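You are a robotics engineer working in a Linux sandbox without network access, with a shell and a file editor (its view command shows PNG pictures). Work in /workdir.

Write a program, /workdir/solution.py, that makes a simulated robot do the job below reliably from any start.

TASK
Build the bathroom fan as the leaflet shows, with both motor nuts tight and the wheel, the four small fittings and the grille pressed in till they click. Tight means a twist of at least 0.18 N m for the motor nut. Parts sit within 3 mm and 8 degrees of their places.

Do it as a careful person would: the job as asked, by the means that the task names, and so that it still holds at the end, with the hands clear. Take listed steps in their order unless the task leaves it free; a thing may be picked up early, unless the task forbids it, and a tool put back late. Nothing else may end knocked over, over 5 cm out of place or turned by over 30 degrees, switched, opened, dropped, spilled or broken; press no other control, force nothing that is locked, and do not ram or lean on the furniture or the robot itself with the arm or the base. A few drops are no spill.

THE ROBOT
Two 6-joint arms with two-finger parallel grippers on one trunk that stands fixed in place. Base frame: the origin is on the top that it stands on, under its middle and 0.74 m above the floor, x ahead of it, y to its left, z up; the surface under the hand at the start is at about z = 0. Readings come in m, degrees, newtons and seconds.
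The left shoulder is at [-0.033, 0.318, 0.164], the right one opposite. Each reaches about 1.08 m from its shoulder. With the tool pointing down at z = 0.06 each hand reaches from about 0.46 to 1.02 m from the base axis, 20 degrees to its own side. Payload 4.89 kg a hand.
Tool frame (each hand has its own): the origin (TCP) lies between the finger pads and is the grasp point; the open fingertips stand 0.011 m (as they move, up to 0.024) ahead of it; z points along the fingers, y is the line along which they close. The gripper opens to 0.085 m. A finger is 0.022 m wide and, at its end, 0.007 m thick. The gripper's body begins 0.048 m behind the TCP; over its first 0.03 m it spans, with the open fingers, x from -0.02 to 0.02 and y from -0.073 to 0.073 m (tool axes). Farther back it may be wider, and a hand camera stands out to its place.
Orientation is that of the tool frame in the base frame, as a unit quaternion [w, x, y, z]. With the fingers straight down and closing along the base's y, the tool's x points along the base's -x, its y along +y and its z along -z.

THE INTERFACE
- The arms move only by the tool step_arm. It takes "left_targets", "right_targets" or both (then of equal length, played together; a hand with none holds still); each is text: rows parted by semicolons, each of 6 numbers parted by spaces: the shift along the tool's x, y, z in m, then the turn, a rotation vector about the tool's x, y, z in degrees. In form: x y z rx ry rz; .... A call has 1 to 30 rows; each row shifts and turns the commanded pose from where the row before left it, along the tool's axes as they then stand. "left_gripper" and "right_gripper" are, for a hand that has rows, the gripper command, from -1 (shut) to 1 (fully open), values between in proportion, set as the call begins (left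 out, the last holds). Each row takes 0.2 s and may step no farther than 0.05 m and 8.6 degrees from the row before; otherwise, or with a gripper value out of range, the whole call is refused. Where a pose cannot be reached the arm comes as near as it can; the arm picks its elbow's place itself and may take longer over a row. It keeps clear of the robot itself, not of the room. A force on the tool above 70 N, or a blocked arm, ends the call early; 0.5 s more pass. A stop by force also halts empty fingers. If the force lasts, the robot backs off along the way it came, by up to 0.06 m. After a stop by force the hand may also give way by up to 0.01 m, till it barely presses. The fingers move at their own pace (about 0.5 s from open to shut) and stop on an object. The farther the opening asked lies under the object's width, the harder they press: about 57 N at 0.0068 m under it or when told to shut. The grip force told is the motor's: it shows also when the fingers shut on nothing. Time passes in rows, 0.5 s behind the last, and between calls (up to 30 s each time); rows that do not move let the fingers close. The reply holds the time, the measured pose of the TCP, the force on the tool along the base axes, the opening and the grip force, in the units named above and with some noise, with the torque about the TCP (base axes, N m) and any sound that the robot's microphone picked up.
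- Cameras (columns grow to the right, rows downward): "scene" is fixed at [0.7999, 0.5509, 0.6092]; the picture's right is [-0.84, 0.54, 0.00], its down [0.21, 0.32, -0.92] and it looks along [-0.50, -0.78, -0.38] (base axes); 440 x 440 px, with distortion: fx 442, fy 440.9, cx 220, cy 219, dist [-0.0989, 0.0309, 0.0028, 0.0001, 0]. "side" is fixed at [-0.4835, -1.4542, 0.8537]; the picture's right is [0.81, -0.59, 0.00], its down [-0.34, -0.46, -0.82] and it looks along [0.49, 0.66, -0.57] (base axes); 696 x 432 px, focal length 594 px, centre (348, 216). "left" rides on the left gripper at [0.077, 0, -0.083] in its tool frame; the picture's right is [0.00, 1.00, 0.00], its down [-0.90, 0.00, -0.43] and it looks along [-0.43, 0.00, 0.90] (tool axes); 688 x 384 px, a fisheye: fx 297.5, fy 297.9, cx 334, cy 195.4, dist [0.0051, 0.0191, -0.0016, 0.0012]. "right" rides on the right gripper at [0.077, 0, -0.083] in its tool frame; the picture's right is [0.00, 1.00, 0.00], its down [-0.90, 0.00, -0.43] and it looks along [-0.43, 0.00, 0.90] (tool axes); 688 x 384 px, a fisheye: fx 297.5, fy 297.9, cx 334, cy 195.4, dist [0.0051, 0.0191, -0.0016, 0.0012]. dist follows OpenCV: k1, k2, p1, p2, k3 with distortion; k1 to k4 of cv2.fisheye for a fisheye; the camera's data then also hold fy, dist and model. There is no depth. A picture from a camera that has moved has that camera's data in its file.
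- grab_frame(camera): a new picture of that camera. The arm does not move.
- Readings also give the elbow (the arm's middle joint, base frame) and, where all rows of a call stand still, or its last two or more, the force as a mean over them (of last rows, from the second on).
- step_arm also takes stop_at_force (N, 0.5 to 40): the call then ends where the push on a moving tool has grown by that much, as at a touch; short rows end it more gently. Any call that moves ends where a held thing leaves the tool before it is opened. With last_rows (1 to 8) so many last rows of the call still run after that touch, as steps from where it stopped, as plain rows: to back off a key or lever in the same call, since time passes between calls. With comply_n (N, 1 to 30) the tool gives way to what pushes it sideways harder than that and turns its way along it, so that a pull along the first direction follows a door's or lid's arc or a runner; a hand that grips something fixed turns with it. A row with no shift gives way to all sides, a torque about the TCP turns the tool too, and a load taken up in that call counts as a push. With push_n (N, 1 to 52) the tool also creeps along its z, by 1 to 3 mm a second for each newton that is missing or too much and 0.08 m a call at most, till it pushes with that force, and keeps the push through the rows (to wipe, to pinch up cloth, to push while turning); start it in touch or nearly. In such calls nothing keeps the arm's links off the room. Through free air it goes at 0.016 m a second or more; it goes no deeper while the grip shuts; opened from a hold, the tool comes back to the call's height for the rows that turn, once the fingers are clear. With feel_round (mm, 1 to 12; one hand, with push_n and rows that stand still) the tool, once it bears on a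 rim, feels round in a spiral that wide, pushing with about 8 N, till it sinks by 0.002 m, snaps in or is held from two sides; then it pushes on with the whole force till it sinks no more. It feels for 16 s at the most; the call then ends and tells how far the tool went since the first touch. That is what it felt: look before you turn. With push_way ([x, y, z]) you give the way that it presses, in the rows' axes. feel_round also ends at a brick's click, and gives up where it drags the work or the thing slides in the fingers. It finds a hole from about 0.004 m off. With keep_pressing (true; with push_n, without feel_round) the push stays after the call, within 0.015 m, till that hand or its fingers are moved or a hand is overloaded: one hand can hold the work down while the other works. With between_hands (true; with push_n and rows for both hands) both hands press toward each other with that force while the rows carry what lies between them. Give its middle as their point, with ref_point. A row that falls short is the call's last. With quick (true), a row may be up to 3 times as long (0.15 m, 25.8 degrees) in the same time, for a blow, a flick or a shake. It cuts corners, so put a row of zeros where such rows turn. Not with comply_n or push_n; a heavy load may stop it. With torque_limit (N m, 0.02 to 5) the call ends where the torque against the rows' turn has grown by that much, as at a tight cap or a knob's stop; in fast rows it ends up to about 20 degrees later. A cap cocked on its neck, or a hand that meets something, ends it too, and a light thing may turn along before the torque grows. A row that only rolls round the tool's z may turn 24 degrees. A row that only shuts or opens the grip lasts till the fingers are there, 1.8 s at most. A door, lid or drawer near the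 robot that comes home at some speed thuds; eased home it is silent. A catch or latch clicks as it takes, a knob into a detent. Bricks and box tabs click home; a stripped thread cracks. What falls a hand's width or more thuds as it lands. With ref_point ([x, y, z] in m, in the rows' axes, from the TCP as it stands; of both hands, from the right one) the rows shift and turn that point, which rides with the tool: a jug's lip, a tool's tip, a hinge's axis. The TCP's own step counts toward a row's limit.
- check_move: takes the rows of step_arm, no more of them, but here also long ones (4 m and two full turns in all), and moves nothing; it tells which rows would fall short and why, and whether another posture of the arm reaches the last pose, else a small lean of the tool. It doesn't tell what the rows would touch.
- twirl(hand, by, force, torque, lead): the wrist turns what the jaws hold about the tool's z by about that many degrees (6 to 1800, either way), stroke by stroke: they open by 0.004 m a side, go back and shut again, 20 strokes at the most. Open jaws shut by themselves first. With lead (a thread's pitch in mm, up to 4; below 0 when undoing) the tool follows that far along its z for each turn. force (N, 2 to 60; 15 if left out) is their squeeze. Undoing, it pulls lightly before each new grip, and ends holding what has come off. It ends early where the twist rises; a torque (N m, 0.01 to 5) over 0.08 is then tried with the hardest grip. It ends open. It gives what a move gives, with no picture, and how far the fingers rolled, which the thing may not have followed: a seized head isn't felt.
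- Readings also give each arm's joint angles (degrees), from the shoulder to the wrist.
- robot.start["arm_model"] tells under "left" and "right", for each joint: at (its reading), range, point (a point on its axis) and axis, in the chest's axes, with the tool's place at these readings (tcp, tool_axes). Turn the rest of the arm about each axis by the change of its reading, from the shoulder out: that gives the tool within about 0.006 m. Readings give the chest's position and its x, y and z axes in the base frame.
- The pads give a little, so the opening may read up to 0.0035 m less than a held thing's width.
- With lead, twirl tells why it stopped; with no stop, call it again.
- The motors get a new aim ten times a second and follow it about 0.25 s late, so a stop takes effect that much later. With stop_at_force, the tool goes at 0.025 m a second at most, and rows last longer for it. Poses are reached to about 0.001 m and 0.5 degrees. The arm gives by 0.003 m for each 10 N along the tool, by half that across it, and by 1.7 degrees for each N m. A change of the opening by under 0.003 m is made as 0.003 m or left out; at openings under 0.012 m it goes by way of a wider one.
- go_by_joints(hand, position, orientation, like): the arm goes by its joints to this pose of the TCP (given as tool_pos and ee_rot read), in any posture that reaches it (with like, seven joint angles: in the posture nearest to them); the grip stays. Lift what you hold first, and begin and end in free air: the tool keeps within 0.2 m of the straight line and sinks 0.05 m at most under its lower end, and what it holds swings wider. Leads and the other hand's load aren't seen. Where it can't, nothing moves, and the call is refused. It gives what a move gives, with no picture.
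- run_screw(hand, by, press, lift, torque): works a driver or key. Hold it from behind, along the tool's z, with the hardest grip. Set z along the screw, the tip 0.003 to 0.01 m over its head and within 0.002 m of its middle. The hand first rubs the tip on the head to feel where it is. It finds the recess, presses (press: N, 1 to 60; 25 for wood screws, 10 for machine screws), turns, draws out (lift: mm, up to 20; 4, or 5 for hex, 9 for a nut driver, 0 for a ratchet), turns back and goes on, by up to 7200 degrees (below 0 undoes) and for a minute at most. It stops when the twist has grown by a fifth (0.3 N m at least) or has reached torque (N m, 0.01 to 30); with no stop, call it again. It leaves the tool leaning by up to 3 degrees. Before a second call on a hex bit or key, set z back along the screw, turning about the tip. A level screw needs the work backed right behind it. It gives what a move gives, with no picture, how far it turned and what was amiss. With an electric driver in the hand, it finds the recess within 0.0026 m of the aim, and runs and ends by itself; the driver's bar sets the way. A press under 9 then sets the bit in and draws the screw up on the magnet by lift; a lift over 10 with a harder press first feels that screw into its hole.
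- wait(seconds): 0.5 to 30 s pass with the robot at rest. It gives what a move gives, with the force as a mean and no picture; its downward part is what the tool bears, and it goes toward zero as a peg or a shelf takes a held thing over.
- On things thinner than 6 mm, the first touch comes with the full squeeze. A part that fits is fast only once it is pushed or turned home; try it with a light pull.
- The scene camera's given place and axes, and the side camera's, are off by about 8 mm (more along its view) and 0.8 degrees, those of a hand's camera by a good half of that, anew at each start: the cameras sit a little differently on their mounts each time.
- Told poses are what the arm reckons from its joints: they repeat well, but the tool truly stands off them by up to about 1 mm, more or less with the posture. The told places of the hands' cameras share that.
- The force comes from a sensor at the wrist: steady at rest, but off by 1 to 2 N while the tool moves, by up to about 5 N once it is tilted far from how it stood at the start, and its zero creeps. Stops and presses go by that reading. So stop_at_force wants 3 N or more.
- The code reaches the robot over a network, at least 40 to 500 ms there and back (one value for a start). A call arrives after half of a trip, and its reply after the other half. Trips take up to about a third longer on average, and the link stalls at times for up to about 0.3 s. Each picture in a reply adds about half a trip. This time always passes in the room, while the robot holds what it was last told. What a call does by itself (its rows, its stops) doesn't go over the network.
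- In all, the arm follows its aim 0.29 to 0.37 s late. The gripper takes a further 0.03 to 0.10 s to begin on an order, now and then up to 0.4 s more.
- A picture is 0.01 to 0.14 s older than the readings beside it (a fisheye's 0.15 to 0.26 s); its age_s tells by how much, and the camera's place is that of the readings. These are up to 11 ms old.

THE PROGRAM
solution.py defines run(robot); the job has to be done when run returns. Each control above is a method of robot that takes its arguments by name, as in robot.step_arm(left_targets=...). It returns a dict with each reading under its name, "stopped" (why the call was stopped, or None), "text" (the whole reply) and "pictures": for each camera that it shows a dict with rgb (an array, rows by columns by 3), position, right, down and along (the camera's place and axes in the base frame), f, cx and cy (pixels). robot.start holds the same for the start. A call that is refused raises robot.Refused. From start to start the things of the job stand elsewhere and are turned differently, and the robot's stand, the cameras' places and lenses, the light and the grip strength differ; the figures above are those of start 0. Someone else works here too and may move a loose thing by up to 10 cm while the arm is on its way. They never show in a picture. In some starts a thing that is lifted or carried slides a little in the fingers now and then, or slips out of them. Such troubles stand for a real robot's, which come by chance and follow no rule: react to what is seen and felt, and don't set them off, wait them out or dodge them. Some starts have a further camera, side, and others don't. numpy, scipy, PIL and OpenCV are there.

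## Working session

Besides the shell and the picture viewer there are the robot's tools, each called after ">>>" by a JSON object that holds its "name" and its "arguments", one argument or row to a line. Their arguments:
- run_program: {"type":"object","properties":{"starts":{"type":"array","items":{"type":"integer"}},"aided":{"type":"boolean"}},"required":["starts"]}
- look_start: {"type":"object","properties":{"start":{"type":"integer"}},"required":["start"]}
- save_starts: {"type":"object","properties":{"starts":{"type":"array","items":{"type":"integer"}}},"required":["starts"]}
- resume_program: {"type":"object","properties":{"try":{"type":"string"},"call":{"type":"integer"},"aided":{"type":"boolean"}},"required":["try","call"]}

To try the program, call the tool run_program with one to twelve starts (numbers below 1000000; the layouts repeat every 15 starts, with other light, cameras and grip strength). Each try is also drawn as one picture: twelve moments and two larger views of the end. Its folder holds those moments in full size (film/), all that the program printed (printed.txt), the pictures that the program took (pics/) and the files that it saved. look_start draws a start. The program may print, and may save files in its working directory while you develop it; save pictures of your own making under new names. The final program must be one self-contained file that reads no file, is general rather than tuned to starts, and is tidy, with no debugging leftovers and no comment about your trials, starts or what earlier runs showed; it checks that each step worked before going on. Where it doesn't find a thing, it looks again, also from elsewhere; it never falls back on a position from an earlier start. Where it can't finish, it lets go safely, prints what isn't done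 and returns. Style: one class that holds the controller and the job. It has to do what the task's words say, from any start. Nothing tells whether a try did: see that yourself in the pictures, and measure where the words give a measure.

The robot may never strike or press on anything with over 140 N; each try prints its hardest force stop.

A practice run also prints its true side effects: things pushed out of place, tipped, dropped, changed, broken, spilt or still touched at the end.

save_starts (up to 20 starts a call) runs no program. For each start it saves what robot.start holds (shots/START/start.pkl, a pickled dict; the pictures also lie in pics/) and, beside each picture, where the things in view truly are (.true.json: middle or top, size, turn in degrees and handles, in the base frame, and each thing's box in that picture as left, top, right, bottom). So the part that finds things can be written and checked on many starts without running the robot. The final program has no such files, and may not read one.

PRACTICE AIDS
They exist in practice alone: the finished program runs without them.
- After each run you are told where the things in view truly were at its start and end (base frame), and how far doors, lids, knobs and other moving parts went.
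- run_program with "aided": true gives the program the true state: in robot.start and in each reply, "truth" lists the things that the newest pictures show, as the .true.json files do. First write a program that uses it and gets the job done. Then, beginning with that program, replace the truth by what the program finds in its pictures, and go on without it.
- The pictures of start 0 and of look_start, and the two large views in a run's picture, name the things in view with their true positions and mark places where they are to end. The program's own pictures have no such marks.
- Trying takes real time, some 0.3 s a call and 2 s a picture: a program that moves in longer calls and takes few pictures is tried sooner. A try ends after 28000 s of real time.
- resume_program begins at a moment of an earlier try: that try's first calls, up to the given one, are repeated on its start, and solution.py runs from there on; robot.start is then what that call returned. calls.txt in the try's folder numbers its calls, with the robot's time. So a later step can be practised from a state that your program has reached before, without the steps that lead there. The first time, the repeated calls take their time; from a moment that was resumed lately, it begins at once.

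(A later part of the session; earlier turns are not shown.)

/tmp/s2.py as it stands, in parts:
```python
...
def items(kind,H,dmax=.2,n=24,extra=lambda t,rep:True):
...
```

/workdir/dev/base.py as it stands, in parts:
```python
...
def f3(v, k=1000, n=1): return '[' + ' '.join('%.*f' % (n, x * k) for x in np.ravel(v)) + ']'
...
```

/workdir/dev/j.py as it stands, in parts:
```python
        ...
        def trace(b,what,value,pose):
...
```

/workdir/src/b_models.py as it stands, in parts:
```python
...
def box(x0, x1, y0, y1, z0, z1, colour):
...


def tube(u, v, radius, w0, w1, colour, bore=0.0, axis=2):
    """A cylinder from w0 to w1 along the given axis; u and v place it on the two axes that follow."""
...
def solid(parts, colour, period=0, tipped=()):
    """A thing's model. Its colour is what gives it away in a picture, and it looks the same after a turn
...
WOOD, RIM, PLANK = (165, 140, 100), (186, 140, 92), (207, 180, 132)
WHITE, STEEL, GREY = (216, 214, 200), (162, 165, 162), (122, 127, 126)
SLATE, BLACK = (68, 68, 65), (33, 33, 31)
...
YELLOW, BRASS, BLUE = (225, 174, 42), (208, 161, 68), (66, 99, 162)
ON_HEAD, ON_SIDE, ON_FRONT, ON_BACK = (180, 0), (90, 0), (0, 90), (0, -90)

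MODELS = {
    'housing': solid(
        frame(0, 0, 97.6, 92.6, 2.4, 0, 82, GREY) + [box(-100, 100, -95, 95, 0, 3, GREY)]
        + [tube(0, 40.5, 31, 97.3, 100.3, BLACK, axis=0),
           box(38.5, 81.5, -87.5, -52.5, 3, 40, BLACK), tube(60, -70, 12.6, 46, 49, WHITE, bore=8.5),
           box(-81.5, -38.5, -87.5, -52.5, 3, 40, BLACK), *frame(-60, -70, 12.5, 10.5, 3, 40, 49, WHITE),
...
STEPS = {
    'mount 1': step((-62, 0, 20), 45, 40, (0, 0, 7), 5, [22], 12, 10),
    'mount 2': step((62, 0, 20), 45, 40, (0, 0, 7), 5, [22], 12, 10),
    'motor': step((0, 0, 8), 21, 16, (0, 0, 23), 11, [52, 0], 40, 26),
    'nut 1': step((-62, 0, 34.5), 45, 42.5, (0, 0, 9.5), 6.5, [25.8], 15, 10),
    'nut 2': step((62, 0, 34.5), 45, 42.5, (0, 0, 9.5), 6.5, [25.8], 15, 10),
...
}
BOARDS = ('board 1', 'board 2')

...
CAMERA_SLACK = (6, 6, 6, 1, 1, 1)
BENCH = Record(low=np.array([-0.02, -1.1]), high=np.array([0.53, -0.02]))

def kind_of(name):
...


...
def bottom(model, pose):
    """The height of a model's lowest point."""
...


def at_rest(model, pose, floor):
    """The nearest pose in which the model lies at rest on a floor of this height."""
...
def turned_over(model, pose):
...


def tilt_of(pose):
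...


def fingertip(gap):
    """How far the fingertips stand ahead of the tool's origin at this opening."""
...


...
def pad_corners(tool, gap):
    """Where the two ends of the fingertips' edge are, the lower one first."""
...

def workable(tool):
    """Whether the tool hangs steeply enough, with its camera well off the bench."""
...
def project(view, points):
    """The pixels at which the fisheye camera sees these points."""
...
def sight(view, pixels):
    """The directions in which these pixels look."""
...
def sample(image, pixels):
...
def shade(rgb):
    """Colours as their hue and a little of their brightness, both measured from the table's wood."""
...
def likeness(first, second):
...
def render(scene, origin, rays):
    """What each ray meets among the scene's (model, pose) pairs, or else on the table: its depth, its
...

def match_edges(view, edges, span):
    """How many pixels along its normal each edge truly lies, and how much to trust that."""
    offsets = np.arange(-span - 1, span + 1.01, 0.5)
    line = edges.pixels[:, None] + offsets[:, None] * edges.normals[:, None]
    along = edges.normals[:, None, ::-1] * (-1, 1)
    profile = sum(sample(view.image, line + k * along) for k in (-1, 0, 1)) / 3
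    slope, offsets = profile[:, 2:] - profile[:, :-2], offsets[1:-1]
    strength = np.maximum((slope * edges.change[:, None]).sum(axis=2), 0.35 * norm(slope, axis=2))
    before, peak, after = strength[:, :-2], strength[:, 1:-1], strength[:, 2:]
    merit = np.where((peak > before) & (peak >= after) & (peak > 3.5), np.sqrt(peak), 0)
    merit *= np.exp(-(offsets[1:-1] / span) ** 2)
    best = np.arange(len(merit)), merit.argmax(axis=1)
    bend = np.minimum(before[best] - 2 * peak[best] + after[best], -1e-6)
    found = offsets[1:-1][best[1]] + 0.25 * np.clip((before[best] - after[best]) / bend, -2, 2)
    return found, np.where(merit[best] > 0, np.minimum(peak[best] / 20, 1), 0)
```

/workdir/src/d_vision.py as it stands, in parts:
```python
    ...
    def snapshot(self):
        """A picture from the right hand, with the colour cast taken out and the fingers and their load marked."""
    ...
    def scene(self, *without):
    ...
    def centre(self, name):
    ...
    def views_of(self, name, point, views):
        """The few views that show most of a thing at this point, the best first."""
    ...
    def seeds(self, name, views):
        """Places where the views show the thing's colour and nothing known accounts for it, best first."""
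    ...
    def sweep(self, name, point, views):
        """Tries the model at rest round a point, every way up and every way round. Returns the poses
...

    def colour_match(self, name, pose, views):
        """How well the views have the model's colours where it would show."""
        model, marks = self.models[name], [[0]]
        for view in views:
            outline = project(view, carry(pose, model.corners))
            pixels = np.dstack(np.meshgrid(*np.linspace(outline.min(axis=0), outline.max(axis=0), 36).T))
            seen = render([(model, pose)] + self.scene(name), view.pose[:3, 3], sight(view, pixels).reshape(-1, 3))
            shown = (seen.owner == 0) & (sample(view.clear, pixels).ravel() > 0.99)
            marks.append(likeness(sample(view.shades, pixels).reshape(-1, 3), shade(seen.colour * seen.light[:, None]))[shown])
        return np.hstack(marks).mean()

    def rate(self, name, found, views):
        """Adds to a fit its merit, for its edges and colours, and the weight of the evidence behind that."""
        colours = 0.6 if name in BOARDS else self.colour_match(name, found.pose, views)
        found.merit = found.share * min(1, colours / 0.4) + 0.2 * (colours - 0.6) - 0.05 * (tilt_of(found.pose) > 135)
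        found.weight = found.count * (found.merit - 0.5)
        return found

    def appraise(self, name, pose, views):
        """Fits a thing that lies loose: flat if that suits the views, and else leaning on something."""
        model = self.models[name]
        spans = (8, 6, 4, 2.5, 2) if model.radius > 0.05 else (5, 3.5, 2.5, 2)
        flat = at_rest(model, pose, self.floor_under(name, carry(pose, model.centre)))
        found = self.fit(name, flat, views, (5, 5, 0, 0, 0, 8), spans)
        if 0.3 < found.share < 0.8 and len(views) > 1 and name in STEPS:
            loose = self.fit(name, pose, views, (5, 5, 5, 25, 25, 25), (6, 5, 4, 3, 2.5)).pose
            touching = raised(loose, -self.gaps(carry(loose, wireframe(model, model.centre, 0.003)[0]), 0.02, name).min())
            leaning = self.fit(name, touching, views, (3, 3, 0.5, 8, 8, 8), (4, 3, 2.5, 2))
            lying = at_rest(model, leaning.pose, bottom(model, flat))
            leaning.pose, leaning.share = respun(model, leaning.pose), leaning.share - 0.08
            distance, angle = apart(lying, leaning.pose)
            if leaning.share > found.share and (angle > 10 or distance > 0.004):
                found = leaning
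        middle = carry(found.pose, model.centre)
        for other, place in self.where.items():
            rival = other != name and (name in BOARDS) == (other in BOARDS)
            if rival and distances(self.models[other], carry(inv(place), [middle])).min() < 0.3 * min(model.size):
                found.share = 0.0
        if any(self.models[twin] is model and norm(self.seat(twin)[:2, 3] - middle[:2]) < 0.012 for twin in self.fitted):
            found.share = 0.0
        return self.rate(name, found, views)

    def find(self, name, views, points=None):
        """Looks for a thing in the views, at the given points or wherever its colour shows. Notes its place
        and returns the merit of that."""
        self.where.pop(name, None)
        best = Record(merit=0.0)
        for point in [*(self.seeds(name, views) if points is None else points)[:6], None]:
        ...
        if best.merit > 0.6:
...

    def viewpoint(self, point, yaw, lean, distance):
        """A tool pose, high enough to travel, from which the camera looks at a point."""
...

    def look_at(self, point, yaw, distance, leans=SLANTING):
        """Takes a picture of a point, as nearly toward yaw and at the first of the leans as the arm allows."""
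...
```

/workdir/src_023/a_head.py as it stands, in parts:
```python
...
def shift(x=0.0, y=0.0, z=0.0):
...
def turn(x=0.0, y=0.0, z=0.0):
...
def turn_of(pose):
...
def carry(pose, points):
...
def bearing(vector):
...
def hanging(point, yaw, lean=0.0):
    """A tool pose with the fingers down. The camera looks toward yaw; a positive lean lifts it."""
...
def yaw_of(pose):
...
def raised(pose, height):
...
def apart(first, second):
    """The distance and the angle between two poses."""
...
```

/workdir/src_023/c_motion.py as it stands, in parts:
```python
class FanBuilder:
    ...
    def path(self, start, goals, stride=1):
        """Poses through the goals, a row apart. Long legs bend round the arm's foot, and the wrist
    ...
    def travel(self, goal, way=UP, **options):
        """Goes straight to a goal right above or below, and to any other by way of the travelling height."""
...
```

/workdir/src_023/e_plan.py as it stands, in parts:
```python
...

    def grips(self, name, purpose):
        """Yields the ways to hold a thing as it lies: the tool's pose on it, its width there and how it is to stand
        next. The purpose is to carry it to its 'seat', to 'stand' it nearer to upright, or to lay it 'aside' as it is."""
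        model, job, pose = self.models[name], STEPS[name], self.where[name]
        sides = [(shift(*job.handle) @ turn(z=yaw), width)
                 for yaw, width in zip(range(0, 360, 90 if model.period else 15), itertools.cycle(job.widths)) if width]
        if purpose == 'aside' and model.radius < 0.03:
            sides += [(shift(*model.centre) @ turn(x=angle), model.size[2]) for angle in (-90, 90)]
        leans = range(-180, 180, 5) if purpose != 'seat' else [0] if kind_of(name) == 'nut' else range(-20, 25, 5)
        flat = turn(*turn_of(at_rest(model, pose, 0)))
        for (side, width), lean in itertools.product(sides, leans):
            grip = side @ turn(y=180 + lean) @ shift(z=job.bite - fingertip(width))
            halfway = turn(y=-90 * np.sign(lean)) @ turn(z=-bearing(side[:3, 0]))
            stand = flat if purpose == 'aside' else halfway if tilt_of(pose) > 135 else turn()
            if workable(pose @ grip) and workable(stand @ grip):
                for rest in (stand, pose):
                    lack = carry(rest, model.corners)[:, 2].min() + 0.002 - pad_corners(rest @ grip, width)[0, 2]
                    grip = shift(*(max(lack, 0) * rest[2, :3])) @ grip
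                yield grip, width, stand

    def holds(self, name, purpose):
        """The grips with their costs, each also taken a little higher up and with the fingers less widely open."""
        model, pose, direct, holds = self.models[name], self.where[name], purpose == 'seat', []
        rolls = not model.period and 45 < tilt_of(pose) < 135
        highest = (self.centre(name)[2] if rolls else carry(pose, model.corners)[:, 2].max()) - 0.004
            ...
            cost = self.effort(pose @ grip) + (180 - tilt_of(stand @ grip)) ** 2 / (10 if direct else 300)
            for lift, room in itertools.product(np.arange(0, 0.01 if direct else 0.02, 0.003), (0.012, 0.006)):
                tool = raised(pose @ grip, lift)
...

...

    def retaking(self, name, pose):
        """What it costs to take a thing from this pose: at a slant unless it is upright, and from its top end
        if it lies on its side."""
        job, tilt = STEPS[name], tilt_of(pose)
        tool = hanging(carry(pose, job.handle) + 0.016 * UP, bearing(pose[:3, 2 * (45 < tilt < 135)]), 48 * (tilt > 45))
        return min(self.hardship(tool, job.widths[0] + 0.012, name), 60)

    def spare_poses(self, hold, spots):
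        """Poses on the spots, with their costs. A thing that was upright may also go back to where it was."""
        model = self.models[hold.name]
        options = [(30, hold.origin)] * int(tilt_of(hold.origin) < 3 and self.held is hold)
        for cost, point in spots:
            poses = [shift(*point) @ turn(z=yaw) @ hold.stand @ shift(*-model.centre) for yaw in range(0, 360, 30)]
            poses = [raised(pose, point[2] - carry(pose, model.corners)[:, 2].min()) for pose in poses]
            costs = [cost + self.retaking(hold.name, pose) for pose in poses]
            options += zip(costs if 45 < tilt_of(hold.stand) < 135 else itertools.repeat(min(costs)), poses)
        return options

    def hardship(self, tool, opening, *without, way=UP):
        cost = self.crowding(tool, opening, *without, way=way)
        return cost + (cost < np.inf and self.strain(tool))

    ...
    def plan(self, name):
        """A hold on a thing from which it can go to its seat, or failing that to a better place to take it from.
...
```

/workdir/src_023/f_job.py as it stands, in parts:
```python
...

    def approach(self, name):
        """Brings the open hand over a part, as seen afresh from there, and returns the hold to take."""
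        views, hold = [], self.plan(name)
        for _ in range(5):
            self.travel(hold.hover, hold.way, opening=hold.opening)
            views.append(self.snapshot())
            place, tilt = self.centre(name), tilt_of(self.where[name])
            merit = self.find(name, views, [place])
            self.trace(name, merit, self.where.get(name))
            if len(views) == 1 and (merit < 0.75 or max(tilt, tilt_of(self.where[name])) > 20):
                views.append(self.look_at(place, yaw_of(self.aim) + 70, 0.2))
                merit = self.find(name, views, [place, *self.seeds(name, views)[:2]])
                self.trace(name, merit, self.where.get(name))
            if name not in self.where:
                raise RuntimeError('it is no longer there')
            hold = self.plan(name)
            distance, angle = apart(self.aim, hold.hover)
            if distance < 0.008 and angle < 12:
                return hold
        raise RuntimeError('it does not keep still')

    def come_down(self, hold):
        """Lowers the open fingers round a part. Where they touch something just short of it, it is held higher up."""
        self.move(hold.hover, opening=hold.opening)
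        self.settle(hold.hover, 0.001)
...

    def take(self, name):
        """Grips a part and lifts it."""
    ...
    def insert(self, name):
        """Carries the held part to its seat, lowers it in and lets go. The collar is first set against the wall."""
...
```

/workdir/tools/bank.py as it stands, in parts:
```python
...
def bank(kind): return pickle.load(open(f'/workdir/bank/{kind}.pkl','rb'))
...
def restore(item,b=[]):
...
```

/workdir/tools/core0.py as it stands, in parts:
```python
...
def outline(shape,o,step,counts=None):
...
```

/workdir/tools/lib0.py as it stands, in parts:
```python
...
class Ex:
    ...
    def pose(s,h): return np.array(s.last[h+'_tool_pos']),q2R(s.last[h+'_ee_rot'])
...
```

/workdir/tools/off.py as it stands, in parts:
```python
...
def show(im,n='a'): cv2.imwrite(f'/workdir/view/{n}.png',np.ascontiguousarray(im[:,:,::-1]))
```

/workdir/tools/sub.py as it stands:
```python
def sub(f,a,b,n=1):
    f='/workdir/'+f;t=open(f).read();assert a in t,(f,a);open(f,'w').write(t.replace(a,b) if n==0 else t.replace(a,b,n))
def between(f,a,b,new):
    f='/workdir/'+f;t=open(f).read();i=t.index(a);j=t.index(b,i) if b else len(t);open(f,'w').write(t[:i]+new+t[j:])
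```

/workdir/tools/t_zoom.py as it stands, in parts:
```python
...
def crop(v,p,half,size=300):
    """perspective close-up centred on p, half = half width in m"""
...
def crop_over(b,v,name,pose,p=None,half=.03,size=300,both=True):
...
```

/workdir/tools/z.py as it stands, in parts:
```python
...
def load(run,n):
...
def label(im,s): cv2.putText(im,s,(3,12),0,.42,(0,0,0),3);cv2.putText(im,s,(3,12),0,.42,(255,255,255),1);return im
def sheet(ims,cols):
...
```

```bash
cd /workdir && export OMP_NUM_THREADS=1 && python3 - <<'E'
import sys;sys.path.insert(0,'/workdir/tools')
from sub import *
f='src/b_models.py'
between(f,"    'collar': solid(","    'grille': solid(",'''    'collar': solid(
        [box(-21, -17, -42, 42, 0, 75.5, SLATE), tube(0, 37.5, 34, -17, 21, SLATE, bore=30.6, axis=0),
         box(-17, 19, -11, 11, 0, 4.5, SLATE), box(-5, 19, -4, 4, 70, 89, SLATE),
         tube(0, 37.5, 30.6, -21.1, -16.9, GREY, axis=0)], SLATE, 360, [ON_FRONT, ON_BACK, (90, 12), (-90, 12)]),
''')
E
cat > /tmp/k1.py <<'E'
import sys;sys.path.insert(0,'/workdir/tools')
from bank import *
import random
part=int(sys.argv[1]);random.seed(part)
KS=['mount','nut','gland','receptacle','sensor','capacitor','collar','motor','wheel']
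NAME={k:(k+' 1' if k in('mount','nut') else k) for k in KS}
def pix(b,name,pose,v):
    model=b.models[name];outline=project(v,carry(pose,model.corners))
    pixels=np.dstack(np.meshgrid(*np.linspace(outline.min(axis=0),outline.max(axis=0),36).T))
    seen=render([(model,pose)]+b.scene(name),v.pose[:3,3],sight(v,pixels).reshape(-1,3))
    shown=(seen.owner==0)&(sample(v.clear,pixels).ravel()>.99)
    return sample(cv2.GaussianBlur(v.image,(0,0),.7),pixels).reshape(-1,3)[shown].astype(np.float32),seen.colour[shown].astype(np.float32),seen.light[shown].astype(np.float32)
def best(b,name,p,v):
    b.fitted=[]
    return max([b.appraise(name,g,[v]) for g in b.sweep(name,p,[v])],key=lambda o:o.count*(o.share-.5))
out=[]
for kind in KS[part::2]:
    B=bank(kind);random.shuffle(B)
    for it in B[:70]:
        b,v=restore(it);c=np.array(it['t']['centre']);name=NAME[kind]
        if sample(v.clear,project(v,c[None])[None])[0,0]<.99: continue
        f=best(b,name,c,v);e=carry(f.pose,MODELS[kind].centre)-c
        out.append(dict(kind=kind,pos=True,err=norm(e),share=f.share,count=f.count,pix=pix(b,name,f.pose,v),id=(it['run'],it['n']),tilt=(tilt_of(f.pose),it['t'].get('tilt',0))))
        truth=dict((k,[t for t in []]) for k in KS)
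        for other in random.sample([k for k in KS[:7] if k!=kind],2):
            known=[P[:3,3] for n,P in b.where.items() if kind_of(n)==other]
            pts=[c]*(MODELS[kind].radius<.03 and MODELS[other].radius<.03)+[p for p in b.seeds(NAME[other],[v])[:3] if all(norm((p-q)[:2])>.06 for q in known)][:1]
            for p in pts:
                f=best(b,NAME[other],p,v)
                if f.share>.3: out.append(dict(kind=other,pos=False,on=kind if p is c else np.round(p,3),share=f.share,count=f.count,pix=pix(b,NAME[other],f.pose,v),id=(it['run'],it['n'])))
    print(kind,len(out),flush=True)
pickle.dump(out,open(f'/tmp/col{part}.pkl','wb'))
E
(python3 /tmp/k1.py 0 > /tmp/k0.log 2>&1 &) ; timeout 570 python3 /tmp/k1.py 1; cat /tmp/k0.log
```

```text
Traceback (most recent call last):
  File "/tmp/k1.py", line 27, in <module>
    pts=[c]*(MODELS[kind].radius<.03 and MODELS[other].radius<.03)+[p for p in b.seeds(NAME[other],[v])[:3] if all(norm((p-q)[:2])>.06 for q in known)][:1]
        ~~~^^~~~~~~~~~~~~~~~~~~~~~~~~~~~~~~~~~~~~~~~~~~~~~~~~~~~~~
TypeError: can't multiply sequence by non-int of type 'numpy.bool'Traceback (most recent call last):
  File "/tmp/k1.py", line 27, in <module>
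    pts=[c]*(MODELS[kind].radius<.03 and MODELS[other].radius<.03)+[p for p in b.seeds(NAME[other],[v])[:3] if all(norm((p-q)[:2])>.06 for q in known)][:1]
        ~~~^^~~~~~~~~~~~~~~~~~~~~~~~~~~~~~~~~~~~~~~~~~~~~~~~~~~~~~
TypeError: can't multiply sequence by non-int of type 'numpy.bool'
```

```bash
cd /workdir && export OMP_NUM_THREADS=1 && sed -i 's/pts=\[c\]\*(MODELS/pts=[c]*int(MODELS/' /tmp/k1.py && (python3 /tmp/k1.py 0 > /tmp/k0.log 2>&1 &) ; timeout 570 python3 /tmp/k1.py 1; cat /tmp/k0.log
```

```text
nut 193
receptacle 393
capacitor 618
motor 682
mount 186
gland 247
sensor 350
collar 451
wheel 507
```

```bash
cd /workdir && export OMP_NUM_THREADS=1 && cat > /tmp/k2.py <<'E'
import sys;sys.path.insert(0,'/workdir/tools')
from off import *
D=pickle.load(open('/tmp/col0.pkl','rb'))+pickle.load(open('/tmp/col1.pkl','rb'))
D=[d for d in D if len(d['pix'][0])>30 and (not d['pos'] or d['err']<.004)]
def old(o,c,l): return likeness(shade(o),shade(c*l[:,None])).mean()
W=np.array(WOOD)/140
def var(lights):
    def f(o,c,l):
        s=shade(o);return np.max([likeness(s,shade(np.minimum(c*l[:,None]*g+a,255))) for g,a in lights],axis=0).mean()
    return f
F={'old':old,'dark':var([(1,0),(.5*W**.7,0)]),'dark+glare':var([(1,0),(.55*W**.7,0),(1,90)]),'d2':var([(1,0),(.6*W**.6,0),(.45,0),(1.1,70)])}
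if __name__=='__main__':
  for k in ['mount','nut','gland','receptacle','sensor','capacitor','collar','motor','wheel']:
    P=[d for d in D if d['kind']==k and d['pos']];N=[d for d in D if d['kind']==k and not d['pos']]
    print(k,len(P),len(N),'share pos',np.percentile([d['share'] for d in P],[0,5,25,50]).round(2),'neg',np.percentile([d['share'] for d in N] or [0],[50,90,97,100]).round(2))
    for n,f in F.items():
        cp=np.array([f(*d['pix']) for d in P]);cn=np.array([f(*d['pix']) for d in N] or [0]);sp=np.array([d['share'] for d in P]);sn=np.array([d['share'] for d in N] or [0])
        mer=lambda s,c:s*np.minimum(1,c/.4)+.2*(c-.6)
        print('   %-11s col pos'%n,np.percentile(cp,[0,5,25,50]).round(2),'neg',np.percentile(cn,[50,90,100]).round(2),'| merit pos',np.percentile(mer(sp,cp),[0,5,25]).round(2),'neg',np.sort(mer(sn,cn))[-4:].round(2))
E
python3 /tmp/k2.py
```

```text
mount 63 94 share pos [0.71 0.82 0.89 0.94] neg [0.52 0.63 0.69 0.74]
   old         col pos [0.47 0.58 0.7  0.78] neg [0.   0.   0.03] | merit pos [0.73 0.88 0.93] neg [-0.09 -0.08 -0.08 -0.08]
   dark        col pos [0.63 0.7  0.79 0.85] neg [0.   0.   0.13] | merit pos [0.75 0.89 0.94] neg [0.01 0.02 0.04 0.07]
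   dark+glare  col pos [0.61 0.69 0.79 0.85] neg [0.   0.03 0.14] | merit pos [0.75 0.89 0.94] neg [0.01 0.04 0.05 0.08]
   d2          col pos [0.77 0.79 0.84 0.87] neg [0.   0.02 0.12] | merit pos [0.75 0.89 0.95] neg [-0.01  0.02  0.03  0.05]
nut 67 125 share pos [0.49 0.64 0.78 0.83] neg [0.52 0.62 0.65 0.74]
   old         col pos [0.09 0.27 0.49 0.7 ] neg [0.05 0.42 0.67] | merit pos [0.11 0.37 0.76] neg [0.57 0.64 0.64 0.67]
   dark        col pos [0.11 0.63 0.79 0.81] neg [0.08 0.52 0.72] | merit pos [0.14 0.65 0.81] neg [0.65 0.66 0.67 0.67]
   dark+glare  col pos [0.13 0.63 0.78 0.81] neg [0.27 0.54 0.74] | merit pos [0.2  0.64 0.81] neg [0.65 0.66 0.67 0.68]
   d2          col pos [0.13 0.6  0.81 0.84] neg [0.16 0.54 0.78] | merit pos [0.2  0.63 0.81] neg [0.66 0.66 0.67 0.69]
gland 22 115 share pos [0.67 0.69 0.78 0.82] neg [0.52 0.63 0.75 0.99]
   old         col pos [0.47 0.56 0.67 0.69] neg [0.01 0.08 0.44] | merit pos [0.69 0.71 0.8 ] neg [0.11 0.29 0.4  0.54]
   dark        col pos [0.54 0.67 0.71 0.73] neg [0.01 0.09 0.48] | merit pos [0.7  0.72 0.81] neg [0.14 0.47 0.55 0.61]
   dark+glare  col pos [0.54 0.67 0.71 0.73] neg [0.05 0.16 0.49] | merit pos [0.7  0.72 0.81] neg [0.17 0.47 0.55 0.56]
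   d2          col pos [0.61 0.72 0.74 0.75] neg [0.04 0.14 0.53] | merit pos [0.71 0.73 0.81] neg [0.17 0.48 0.55 0.66]
receptacle 62 134 share pos [0.59 0.72 0.81 0.88] neg [0.5  0.65 0.73 0.86]
   old         col pos [0.39 0.46 0.72 0.79] neg [0.2  0.87 0.95] | merit pos [0.62 0.76 0.85] neg [0.76 0.78 0.79 0.84]
   dark        col pos [0.53 0.7  0.82 0.85] neg [0.36 0.88 0.95] | merit pos [0.63 0.77 0.86] neg [0.76 0.78 0.79 0.84]
   dark+glare  col pos [0.54 0.68 0.83 0.88] neg [0.37 0.92 0.98] | merit pos [0.63 0.77 0.86] neg [0.78 0.8  0.82 0.86]
   d2          col pos [0.74 0.79 0.87 0.91] neg [0.42 0.94 0.98] | merit pos [0.64 0.77 0.87] neg [0.79 0.81 0.83 0.86]
sensor 34 107 share pos [0.9  0.91 0.95 0.97] neg [0.51 0.69 0.83 1.  ]
   old         col pos [0.45 0.55 0.68 0.74] neg [0.04 0.23 0.73] | merit pos [0.92 0.94 0.97] neg [0.55 0.58 0.62 0.87]
   dark        col pos [0.65 0.66 0.7  0.75] neg [0.08 0.4  0.81] | merit pos [0.95 0.96 0.98] neg [0.71 0.74 0.89 0.95]
   dark+glare  col pos [0.66 0.67 0.72 0.78] neg [0.12 0.47 0.84] | merit pos [0.95 0.96 0.98] neg [0.72 0.75 0.89 0.96]
   d2          col pos [0.7  0.72 0.74 0.81] neg [0.1  0.44 0.86] | merit pos [0.95 0.97 0.99] neg [0.71 0.74 0.89 0.9 ]
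capacitor 66 115 share pos [0.63 0.71 0.81 0.87] neg [0.46 0.59 0.67 0.79]
   old         col pos [0.12 0.41 0.64 0.72] neg [0.01 0.24 0.32] | merit pos [0.2  0.64 0.81] neg [0.27 0.27 0.31 0.33]
   dark        col pos [0.27 0.47 0.7  0.74] neg [0.02 0.3  0.35] | merit pos [0.56 0.73 0.83] neg [0.32 0.32 0.32 0.45]
   dark+glare  col pos [0.27 0.5  0.71 0.75] neg [0.07 0.33 0.4 ] | merit pos [0.58 0.74 0.83] neg [0.39 0.41 0.49 0.59]
   d2          col pos [0.26 0.51 0.74 0.76] neg [0.04 0.33 0.44] | merit pos [0.54 0.74 0.84] neg [0.36 0.45 0.49 0.61]
collar 37 58 share pos [0.74 0.79 0.82 0.89] neg [0.5  0.62 0.67 0.68]
   old         col pos [0.11 0.23 0.54 0.59] neg [0.38 0.56 0.67] | merit pos [0.11 0.43 0.79] neg [0.63 0.66 0.68 0.68]
   dark        col pos [0.39 0.53 0.63 0.67] neg [0.46 0.61 0.68] | merit pos [0.76 0.77 0.83] neg [0.64 0.67 0.68 0.69]
   dark+glare  col pos [0.4  0.54 0.64 0.7 ] neg [0.56 0.85 0.92] | merit pos [0.75 0.77 0.84] neg [0.69 0.69 0.69 0.7 ]
   d2          col pos [0.36 0.54 0.7  0.75] neg [0.57 0.85 0.91] | merit pos [0.75 0.78 0.85] neg [0.69 0.69 0.7  0.72]
motor 29 0 share pos [0.8  0.81 0.82 0.85] neg [0. 0. 0. 0.]
   old         col pos [0.71 0.71 0.75 0.78] neg [0. 0. 0.] | merit pos [0.83 0.84 0.86] neg [-0.12]
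   dark        col pos [0.77 0.8  0.82 0.84] neg [0. 0. 0.] | merit pos [0.84 0.86 0.87] neg [-0.12]
   dark+glare  col pos [0.79 0.8  0.83 0.84] neg [0. 0. 0.] | merit pos [0.84 0.85 0.87] neg [-0.12]
   d2          col pos [0.85 0.86 0.87 0.88] neg [0. 0. 0.] | merit pos [0.85 0.86 0.88] neg [-0.12]
wheel 28 0 share pos [0.79 0.8  0.82 0.84] neg [0. 0. 0. 0.]
   old         col pos [0.71 0.74 0.81 0.86] neg [0. 0. 0.] | merit pos [0.83 0.83 0.87] neg [-0.12]
   dark        col pos [0.76 0.78 0.84 0.87] neg [0. 0. 0.] | merit pos [0.83 0.84 0.87] neg [-0.12]
   dark+glare  col pos [0.76 0.78 0.84 0.87] neg [0. 0. 0.] | merit pos [0.83 0.84 0.87] neg [-0.12]
   d2          col pos [0.89 0.89 0.91 0.92] neg [0. 0. 0.] | merit pos [0.85 0.86 0.88] neg [-0.12]
```

```bash
cd /workdir && export OMP_NUM_THREADS=1 && cat > /tmp/k3.py <<'E'
import sys;sys.path.insert(0,'/tmp');sys.path.insert(0,'/workdir/tools')
from k2 import *
from bank import *
I={}
for k in ['mount','nut','gland','receptacle','sensor','capacitor','collar','motor','wheel']:
    for it in bank(k): I.setdefault((it['run'],it['n']),{})[k]=it
mer=lambda s,c:s*min(1,c/.4)+.2*(c-.6)
for d in D: d['c']=F['dark'](*d['pix']);d['m']=mer(d['share'],d['c'])
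ims=[]
for d in sorted([d for d in D if d['pos']],key=lambda d:d['m'])[:8]+sorted([d for d in D if not d['pos']],key=lambda d:-d['m'])[:24]:
    if d['pos']: it=I[d['id']][d['kind']];c=np.array(it['t']['centre'])
    elif isinstance(d['on'],str): it=I[d['id']][d['on']];c=np.array(it['t']['centre'])
    else: it=list(I[d['id']].values())[0];c=d['on']
    b,v=restore(it);im=crop(v,c,1.8*MODELS[d['kind']].radius,180)[0]
    label(im,'%s%s s%.2f c%.2f'%('+' if d['pos'] else '-',d['kind'][:4],d['share'],d['c']));cv2.putText(im,'%d %s'%(d['count'],'' if d['pos'] else d['on'] if isinstance(d['on'],str) else np.round(c[:2],2)),(3,174),0,.4,(255,0,255),1);ims.append(im)
show(sheet(ims,8))
E
python3 /tmp/k3.py
```

```text
(no output)
```

View /workdir/view/a.png

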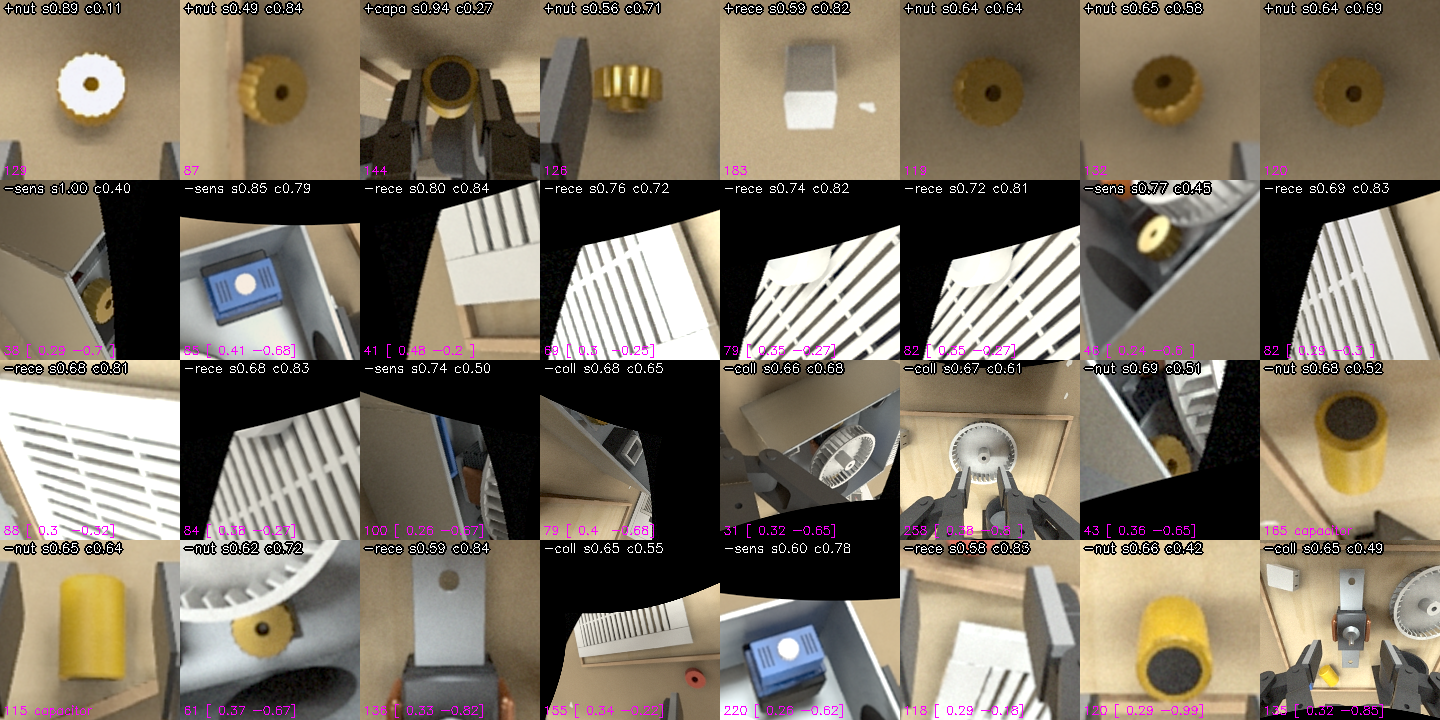

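```bash
cd /workdir && export OMP_NUM_THREADS=1 && python3 - <<'E'
import sys;sys.path.insert(0,'/workdir/tools')
from sub import *
f='src/d_vision.py'
between(f,"    def colour_match(","    def appraise(",'''    def colour_match(self, name, pose, views):
        """How well the views have the model's colours, in the light or in shadow, where it would show."""
        model, marks = self.models[name], [[0]]
        for view in views:
            outline = project(view, carry(pose, model.corners))
            pixels = np.dstack(np.meshgrid(*np.linspace(outline.min(axis=0), outline.max(axis=0), 36).T))
            seen = render([(model, pose)] + self.scene(name), view.pose[:3, 3], sight(view, pixels).reshape(-1, 3))
            shown = (seen.owner == 0) & (sample(view.clear, pixels).ravel() > 0.99)
            shades, lit = sample(view.shades, pixels).reshape(-1, 3), seen.colour * seen.light[:, None]
            marks.append(np.maximum(likeness(shades, shade(lit)), likeness(shades, shade(lit * SHADOW)))[shown])
        return np.hstack(marks).mean()

    def rate(self, name, found, views):
        """Adds to a fit its merit, for its edges and colours, and the weight of the evidence behind that."""
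        colours = 0.65 if name in BOARDS else self.colour_match(name, found.pose, views)
        found.merit = found.share * min(1, colours / 0.45) + 0.2 * (colours - 0.65) - max(0, 70 - found.count) / 300
        found.weight = found.count * (found.merit - 0.5) - 12 * (tilt_of(found.pose) > 135)
        return found

''')
between(f,"    def find(self","    def viewpoint(",'''    def find(self, name, views, points=None, least=0.6):
        """Looks for a thing in the views, at the given points or wherever its colour shows. Returns the merit
        of the best fit, and notes its place if that is above the least."""
        self.where.pop(name, None)
        model, best = self.models[name], Record(merit=0.0)
        for point in [*(self.seeds(name, views) if points is None else points)[:6], None]:
            if point is None and best.merit > 0.4:
                point = carry(best.pose, model.centre)
            if point is not None and best.merit < 0.75:
                near = self.views_of(name, point, views)
                options = [self.appraise(name, guess, near) for guess in self.sweep(name, point, near[:2])]
                if len(model.rests) > 2:
                    options.append(self.appraise(name, turned_over(model, weightiest(options).pose), near))
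                best = max(best, weightiest(options), key=lambda option: option.merit)
        if best.merit > least:
            self.where[name] = best.pose
        return best.merit

''')
f='src/b_models.py'
sub(f,"ON_HEAD, ON_SIDE, ON_FRONT, ON_BACK =","SHADOW = (0.56, 0.5, 0.4)  # what is left of a colour where only the table lights it\nON_HEAD, ON_SIDE, ON_FRONT, ON_BACK =")
sub(f,"high=np.array([0.53, -0.02]))","high=np.array([0.52, -0.02]))")
sub(f,"BOARDS = (",'''# Further grips for a big part that has fallen over: the handle, its turn about z, the bite and the width.
SPARE_GRIPS = {'collar': [((2, 0, 37.5), 0, 3, 68), ((0, 0, 37.5), 90, -20, 42)], 'motor': [((0, 0, 36), 90, 0, 56)]}
BOARDS = (''')
sub(f,"def match_edges(",'''def weightiest(fits):
    return max(fits, key=lambda found: found.weight)


def match_edges(''')
f='src/e_plan.py'
between(f,"    def grips(self","    def holds(self",'''    def grips(self, name, purpose):
        """Yields the ways to hold a thing as it lies: the tool's pose on it, its width there and how it is to stand
        next. The purpose is to carry it to its 'seat', to 'stand' it nearer to upright, or to lay it 'aside' as it is."""
        model, job, pose = self.models[name], STEPS[name], self.where[name]
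        sides = [(shift(*job.handle) @ turn(z=yaw), job.bite, width)
                 for yaw, width in zip(range(0, 360, 90 if model.period else 15), itertools.cycle(job.widths)) if width]
        if purpose != 'seat' and tilt_of(pose) > 20:
            sides += [(shift(*np.divide(handle, 1000)) @ turn(z=yaw + spin), bite / 1000, width / 1000)
                      for handle, yaw, bite, width in SPARE_GRIPS.get(name, ()) for spin in (0, 180)]
        if purpose == 'aside' and model.radius < 0.03:
            sides += [(shift(*model.centre) @ turn(x=angle), job.bite, model.size[2]) for angle in (-90, 90)]
        leans = range(-180, 180, 5) if purpose != 'seat' else [0] if kind_of(name) == 'nut' else range(-20, 25, 5)
        flat = turn(*turn_of(at_rest(model, pose, 0)))
        for (side, bite, width), lean in itertools.product(sides, leans):
            grip = side @ turn(y=180 + lean) @ shift(z=bite - fingertip(width))
            halfway = turn(y=-90 * np.sign(lean)) @ turn(z=-bearing(side[:3, 0]))
            stand = flat if purpose == 'aside' else halfway if tilt_of(pose) > 112 else turn()
            if workable(pose @ grip) and workable(stand @ grip):
                for rest in (stand, pose):
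                    lack = bottom(model, rest) + 0.002 - pad_corners(rest @ grip, width)[0, 2]
                    grip = shift(*(max(lack, 0) * rest[2, :3])) @ grip
                yield grip, width, stand

''')
sub(f,"np.arange(0, 0.01 if direct else 0.02, 0.003)","np.arange(0, 0.01 if direct or model.radius > 0.03 else 0.02, 0.003)")
between(f,"    def retaking(self","    def hardship(",'''    def retaking(self, name, pose):
        """What it costs to take a thing from this pose: at a slant unless it is upright, and from its top end
        if it lies on its side."""
        job, tilt = STEPS[name], tilt_of(pose)
        tool = hanging(carry(pose, job.handle), bearing(pose[:3, 2 * (45 < tilt < 135)]), 48 * (tilt > 45))
        tool = tool @ shift(z=job.bite - fingertip(job.widths[0]))
        lack = bottom(self.models[name], pose) + 0.004 - pad_corners(tool, job.widths[0])[0, 2]
        return min(self.hardship(raised(tool, max(lack, 0)), job.widths[0] + 0.012, name), 60)

    def spare_poses(self, hold, spots):
        """Poses on the spots, with their costs. At the worst, a thing that was upright goes back to where it was."""
        model = self.models[hold.name]
        options = [(200, hold.origin)] * int(tilt_of(hold.origin) < 3 and self.held is hold)
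        for cost, point in spots:
            poses = [shift(*point) @ turn(z=yaw) @ hold.stand @ shift(*-model.centre) for yaw in range(0, 360, 30)]
            poses = [raised(pose, point[2] - bottom(model, pose)) for pose in poses]
            costs = [cost + self.retaking(hold.name, pose) for pose in poses]
            options += zip(costs if 45 < tilt_of(hold.stand) < 135 else itertools.repeat(min(costs)), poses)
        return options

''')
f='src/f_job.py'
between(f,"    def approach(self","    def come_down(",'''    def approach(self, name):
        """Brings the open hand over a part, as seen afresh from there, and returns the hold to take."""
        views, hold = [], self.plan(name)
        for _ in range(5):
            self.travel(hold.hover, hold.way, opening=hold.opening)
            views.append(self.snapshot())
            place, expected = self.centre(name), self.where[name]
            merit = self.find(name, views, [place], least=0.5)
            self.trace(name, merit, self.where.get(name))
            tipped = max(expected, self.where.get(name, expected), key=tilt_of)
            if len(views) == 1 and (merit < 0.75 or tilt_of(tipped) > 20):
                yaw = bearing(tipped[:3, 2]) + 20 if 45 < tilt_of(tipped) < 135 else yaw_of(self.aim) + 70
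                views.append(self.look_at(place, yaw, 0.2))
                merit = self.find(name, views, [place], least=0.5)
                self.trace(name, merit, self.where.get(name))
            if name not in self.where and self.find(name, views) <= 0.6:
                raise RuntimeError('it is no longer there')
            hold = self.plan(name)
            distance, angle = apart(self.aim, hold.hover)
            if distance < 0.008 and angle < 12:
                return hold
        raise RuntimeError('it does not keep still')

''')
E
cat > /tmp/v1.py <<'E'
"""find on pairs of bank views"""
import sys;sys.path.insert(0,'/workdir/tools')
from bank import *
import copy
for kind in sys.argv[1:]:
    B=bank(kind);G={};name=kind+' 1' if kind in('mount','nut') else kind
    for it in B: G.setdefault((it['run'],tuple(np.round(it['t']['centre'],3)),round(it['t'].get('tilt',0)/10)),[]).append(it)
    bad=0;n=0;ms=[]
    for key,its in G.items():
        vs=[]
        for it in its[:3]: b,v=restore(it);vs.append(v)
        b.fitted=[];t=its[0]['t'];c=np.array(t['centre'])
        if len(vs)==1 and t.get('tilt',0)<10 and n%3: n+=1;continue
        m=b.find(name,vs[:2],[c+(.001,-.002,0)],least=0);n+=1
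        if name not in b.where: print(kind,key,'none');continue
        e=b.centre(name)-c;tl=tilt_of(b.where[name]);ms.append(m)
        if m<.68 or norm(e)>.003 or abs(tl-t.get('tilt',0))>8: print(kind,its[0]['run'],[i['n'] for i in its[:2]],'merit %.2f'%m,f3(e),'tilt %.0f / %.0f'%(tl,t.get('tilt',0)),flush=True)
    print(kind,len(ms),np.percentile(ms,[0,10,50]).round(2))
E
(python3 /tmp/v1.py collar receptacle gland sensor > /tmp/v1.log 2>&1 &); timeout 550 python3 /tmp/v1.py nut mount capacitor motor; cat /tmp/v1.log
```

```text
nut 022_start12 ['149'] merit 0.64 [1.1 0.7 -0.8] tilt 90 / 90
nut 022_start4 ['254', '262'] merit 0.64 [-0.3 -0.5 -0.4] tilt 0 / 0
nut 022_start9 ['198', '209'] merit 0.80 [-0.4 -0.4 -0.4] tilt 180 / 0
nut 022_start9 ['231'] merit 0.58 [-0.1 0.0 -0.8] tilt 90 / 90
nut 023_start1 ['511'] merit 0.79 [0.9 2.2 -0.4] tilt 0 / 180
nut 023_start22 ['192', '200'] merit 0.50 [-2.7 0.5 -2.4] tilt 0 / 30
nut 50 [0.5  0.73 0.83]
mount 23 [0.88 0.89 0.96]
capacitor 022_start0 ['405'] merit 0.77 [-2.7 3.5 0.6] tilt 90 / 90
capacitor 022_start2 ['414'] merit 0.67 [-3.1 0.5 0.6] tilt 90 / 90
capacitor 022_start2 ['439'] merit 0.66 [2.7 -2.8 0.6] tilt 90 / 90
capacitor 022_start4 ['446', '475'] merit 0.64 [-3.9 0.1 -0.4] tilt 90 / 90
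capacitor 023_start12 ['626', '634'] merit 0.67 [0.4 -0.4 -0.4] tilt 90 / 90
capacitor 023_start17 ['432', '440'] merit 0.64 [-1.3 0.6 -0.4] tilt 90 / 90
capacitor 023_start19 ['675'] merit 0.49 [-3.0 0.7 0.6] tilt 90 / 90
capacitor 32 [0.49 0.67 0.77]
motor 10 [0.84 0.85 0.88]
collar 022_start0 ['480', '483'] merit 0.33 [-12.3 -11.6 2.5] tilt 90 / 1
collar 022_start14 ['2328'] merit 0.02 [21.6 -17.3 -26.9] tilt 90 / 2
collar ('022_start4', (np.float64(0.187), np.float64(-0.555), np.float64(0.048)), 0) none
collar 022_start7 ['515', '518'] merit 0.65 [-1.0 4.0 1.3] tilt 1 / 2
collar 023_start12 ['710'] merit 0.39 [-15.3 7.6 0.9] tilt 90 / 1
```

```bash
cd /workdir; cp /tmp/v1.py tools/t_bank.py; cat /tmp/v1.log; diff -rq src src_023; pgrep -af python
```

```text
collar 022_start0 ['480', '483'] merit 0.33 [-12.3 -11.6 2.5] tilt 90 / 1
collar 022_start14 ['2328'] merit 0.02 [21.6 -17.3 -26.9] tilt 90 / 2
collar ('022_start4', (np.float64(0.187), np.float64(-0.555), np.float64(0.048)), 0) none
collar 022_start7 ['515', '518'] merit 0.65 [-1.0 4.0 1.3] tilt 1 / 2
collar 023_start12 ['710'] merit 0.39 [-15.3 7.6 0.9] tilt 90 / 1
collar 023_start17 ['572', '606'] merit 0.62 [0.2 1.8 2.1] tilt 1 / 2
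collar 023_start19 ['759'] merit 0.37 [1.1 -1.2 6.4] tilt 0 / 1
collar 023_start8 ['513'] merit 0.35 [7.0 9.7 -0.4] tilt 90 / 1
collar 023_start9 ['1191'] merit 0.43 [-9.4 -2.7 0.6] tilt 90 / 1
collar 26 [0.02 0.36 0.8 ]
receptacle 022_start4 ['118', '401'] merit 0.84 [-0.9 0.6 1.2] tilt 102 / 90
receptacle 023_start19 ['564', '572'] merit 0.66 [0.2 0.8 1.9] tilt 80 / 90
receptacle 023_start22 ['461'] merit 0.71 [-15.9 2.4 2.0] tilt 90 / 90
receptacle 023_start22 ['472', '487'] merit 0.67 [-0.9 1.0 0.0] tilt 180 / 180
receptacle 26 [0.66 0.72 0.85]
gland 7 [0.75 0.78 0.83]
sensor 21 [0.78 0.94 0.97]
Files src/b_models.py and src_023/b_models.py differ
Files src/d_vision.py and src_023/d_vision.py differ
Files src/e_plan.py and src_023/e_plan.py differ
Files src/f_job.py and src_023/f_job.py differ
```

```bash
cd /workdir && export OMP_NUM_THREADS=1 && cat > /tmp/v2.py <<'E'
import sys;sys.path.insert(0,'/workdir/tools')
from bank import *
ims=[]
for kind,keys in (('capacitor',[('022_start0','405'),('022_start2','414'),('022_start2','439'),('022_start4','446'),('022_start4','475'),('023_start12','626'),('023_start12','634'),('023_start17','432'),('023_start19','675')]),('receptacle',[('022_start4','118'),('022_start4','401'),('023_start19','564'),('023_start19','572'),('023_start22','461'),('023_start22','472')])):
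    B={(i['run'],i['n']):i for i in bank(kind)}
    for k in keys:
        it=B[k];b,v=restore(it);c=np.array(it['t']['centre']);b.fitted=[]
        m=b.find(kind,[v],[c],least=0);P=b.where[kind]
        print(k,'%.2f'%m,f3(b.centre(kind)-c),it['t']['size'],it['t']['yaw'],f3(P[:3,2],1,2))
        ims.append(label(crop_over(b,v,kind,P,c,.034,250),'%s %.2f'%(k[1],m)))
show(sheet(ims,3))
E
python3 /tmp/v2.py
```

```text
('022_start0', '405') 0.78 [-2.8 3.5 0.6] [0.025, 0.025, 0.037] 29.0 [-0.47 0.88 0.00]
('022_start2', '414') 0.67 [-3.1 0.5 0.6] [0.025, 0.025, 0.037] 38.0 [0.45 -0.89 0.00]
('022_start2', '439') 0.67 [2.7 -2.7 0.6] [0.025, 0.025, 0.037] 39.0 [0.63 -0.78 0.00]
('022_start4', '446') 0.82 [-3.1 -0.3 -0.4] [0.025, 0.025, 0.037] 80.0 [-0.98 0.18 0.00]
('022_start4', '475') 0.55 [-3.3 0.4 -0.4] [0.025, 0.025, 0.037] 80.0 [0.98 -0.19 0.00]
('023_start12', '626') 0.84 [1.3 1.8 -0.4] [0.025, 0.025, 0.037] -22.0 [-0.38 -0.93 0.00]
('023_start12', '634') 0.78 [0.9 -0.3 -0.4] [0.025, 0.025, 0.037] -22.0 [0.36 0.93 0.00]
('023_start17', '432') 0.86 [-2.9 2.9 -0.4] [0.025, 0.025, 0.037] 38.0 [0.62 -0.78 0.00]
('023_start19', '675') 0.49 [-3.0 0.7 0.6] [0.025, 0.025, 0.037] 80.0 [-0.98 0.19 0.00]
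('022_start4', '118') 0.82 [-1.3 0.6 -0.2] [0.024, 0.02, 0.03] -57.0 [-0.85 -0.53 0.00]
('022_start4', '401') 0.91 [-2.2 -0.4 -0.2] [0.024, 0.02, 0.03] -57.0 [-0.85 -0.53 0.00]
('023_start19', '564') 0.80 [-1.0 -0.6 0.0] [0.024, 0.02, 0.03] 60.0 [-0.50 -0.86 0.00]
('023_start19', '572') 0.62 [1.8 3.3 0.0] [0.024, 0.02, 0.03] 60.0 [-0.52 -0.86 0.00]
('023_start22', '461') 0.73 [-15.9 4.3 2.0] [0.024, 0.02, 0.03] 76.0 [-0.08 -1.00 0.00]
('023_start22', '472') 0.85 [-0.7 1.6 0.0] [0.024, 0.02, 0.03] 0.0 [0.00 -0.00 -1.00]
```

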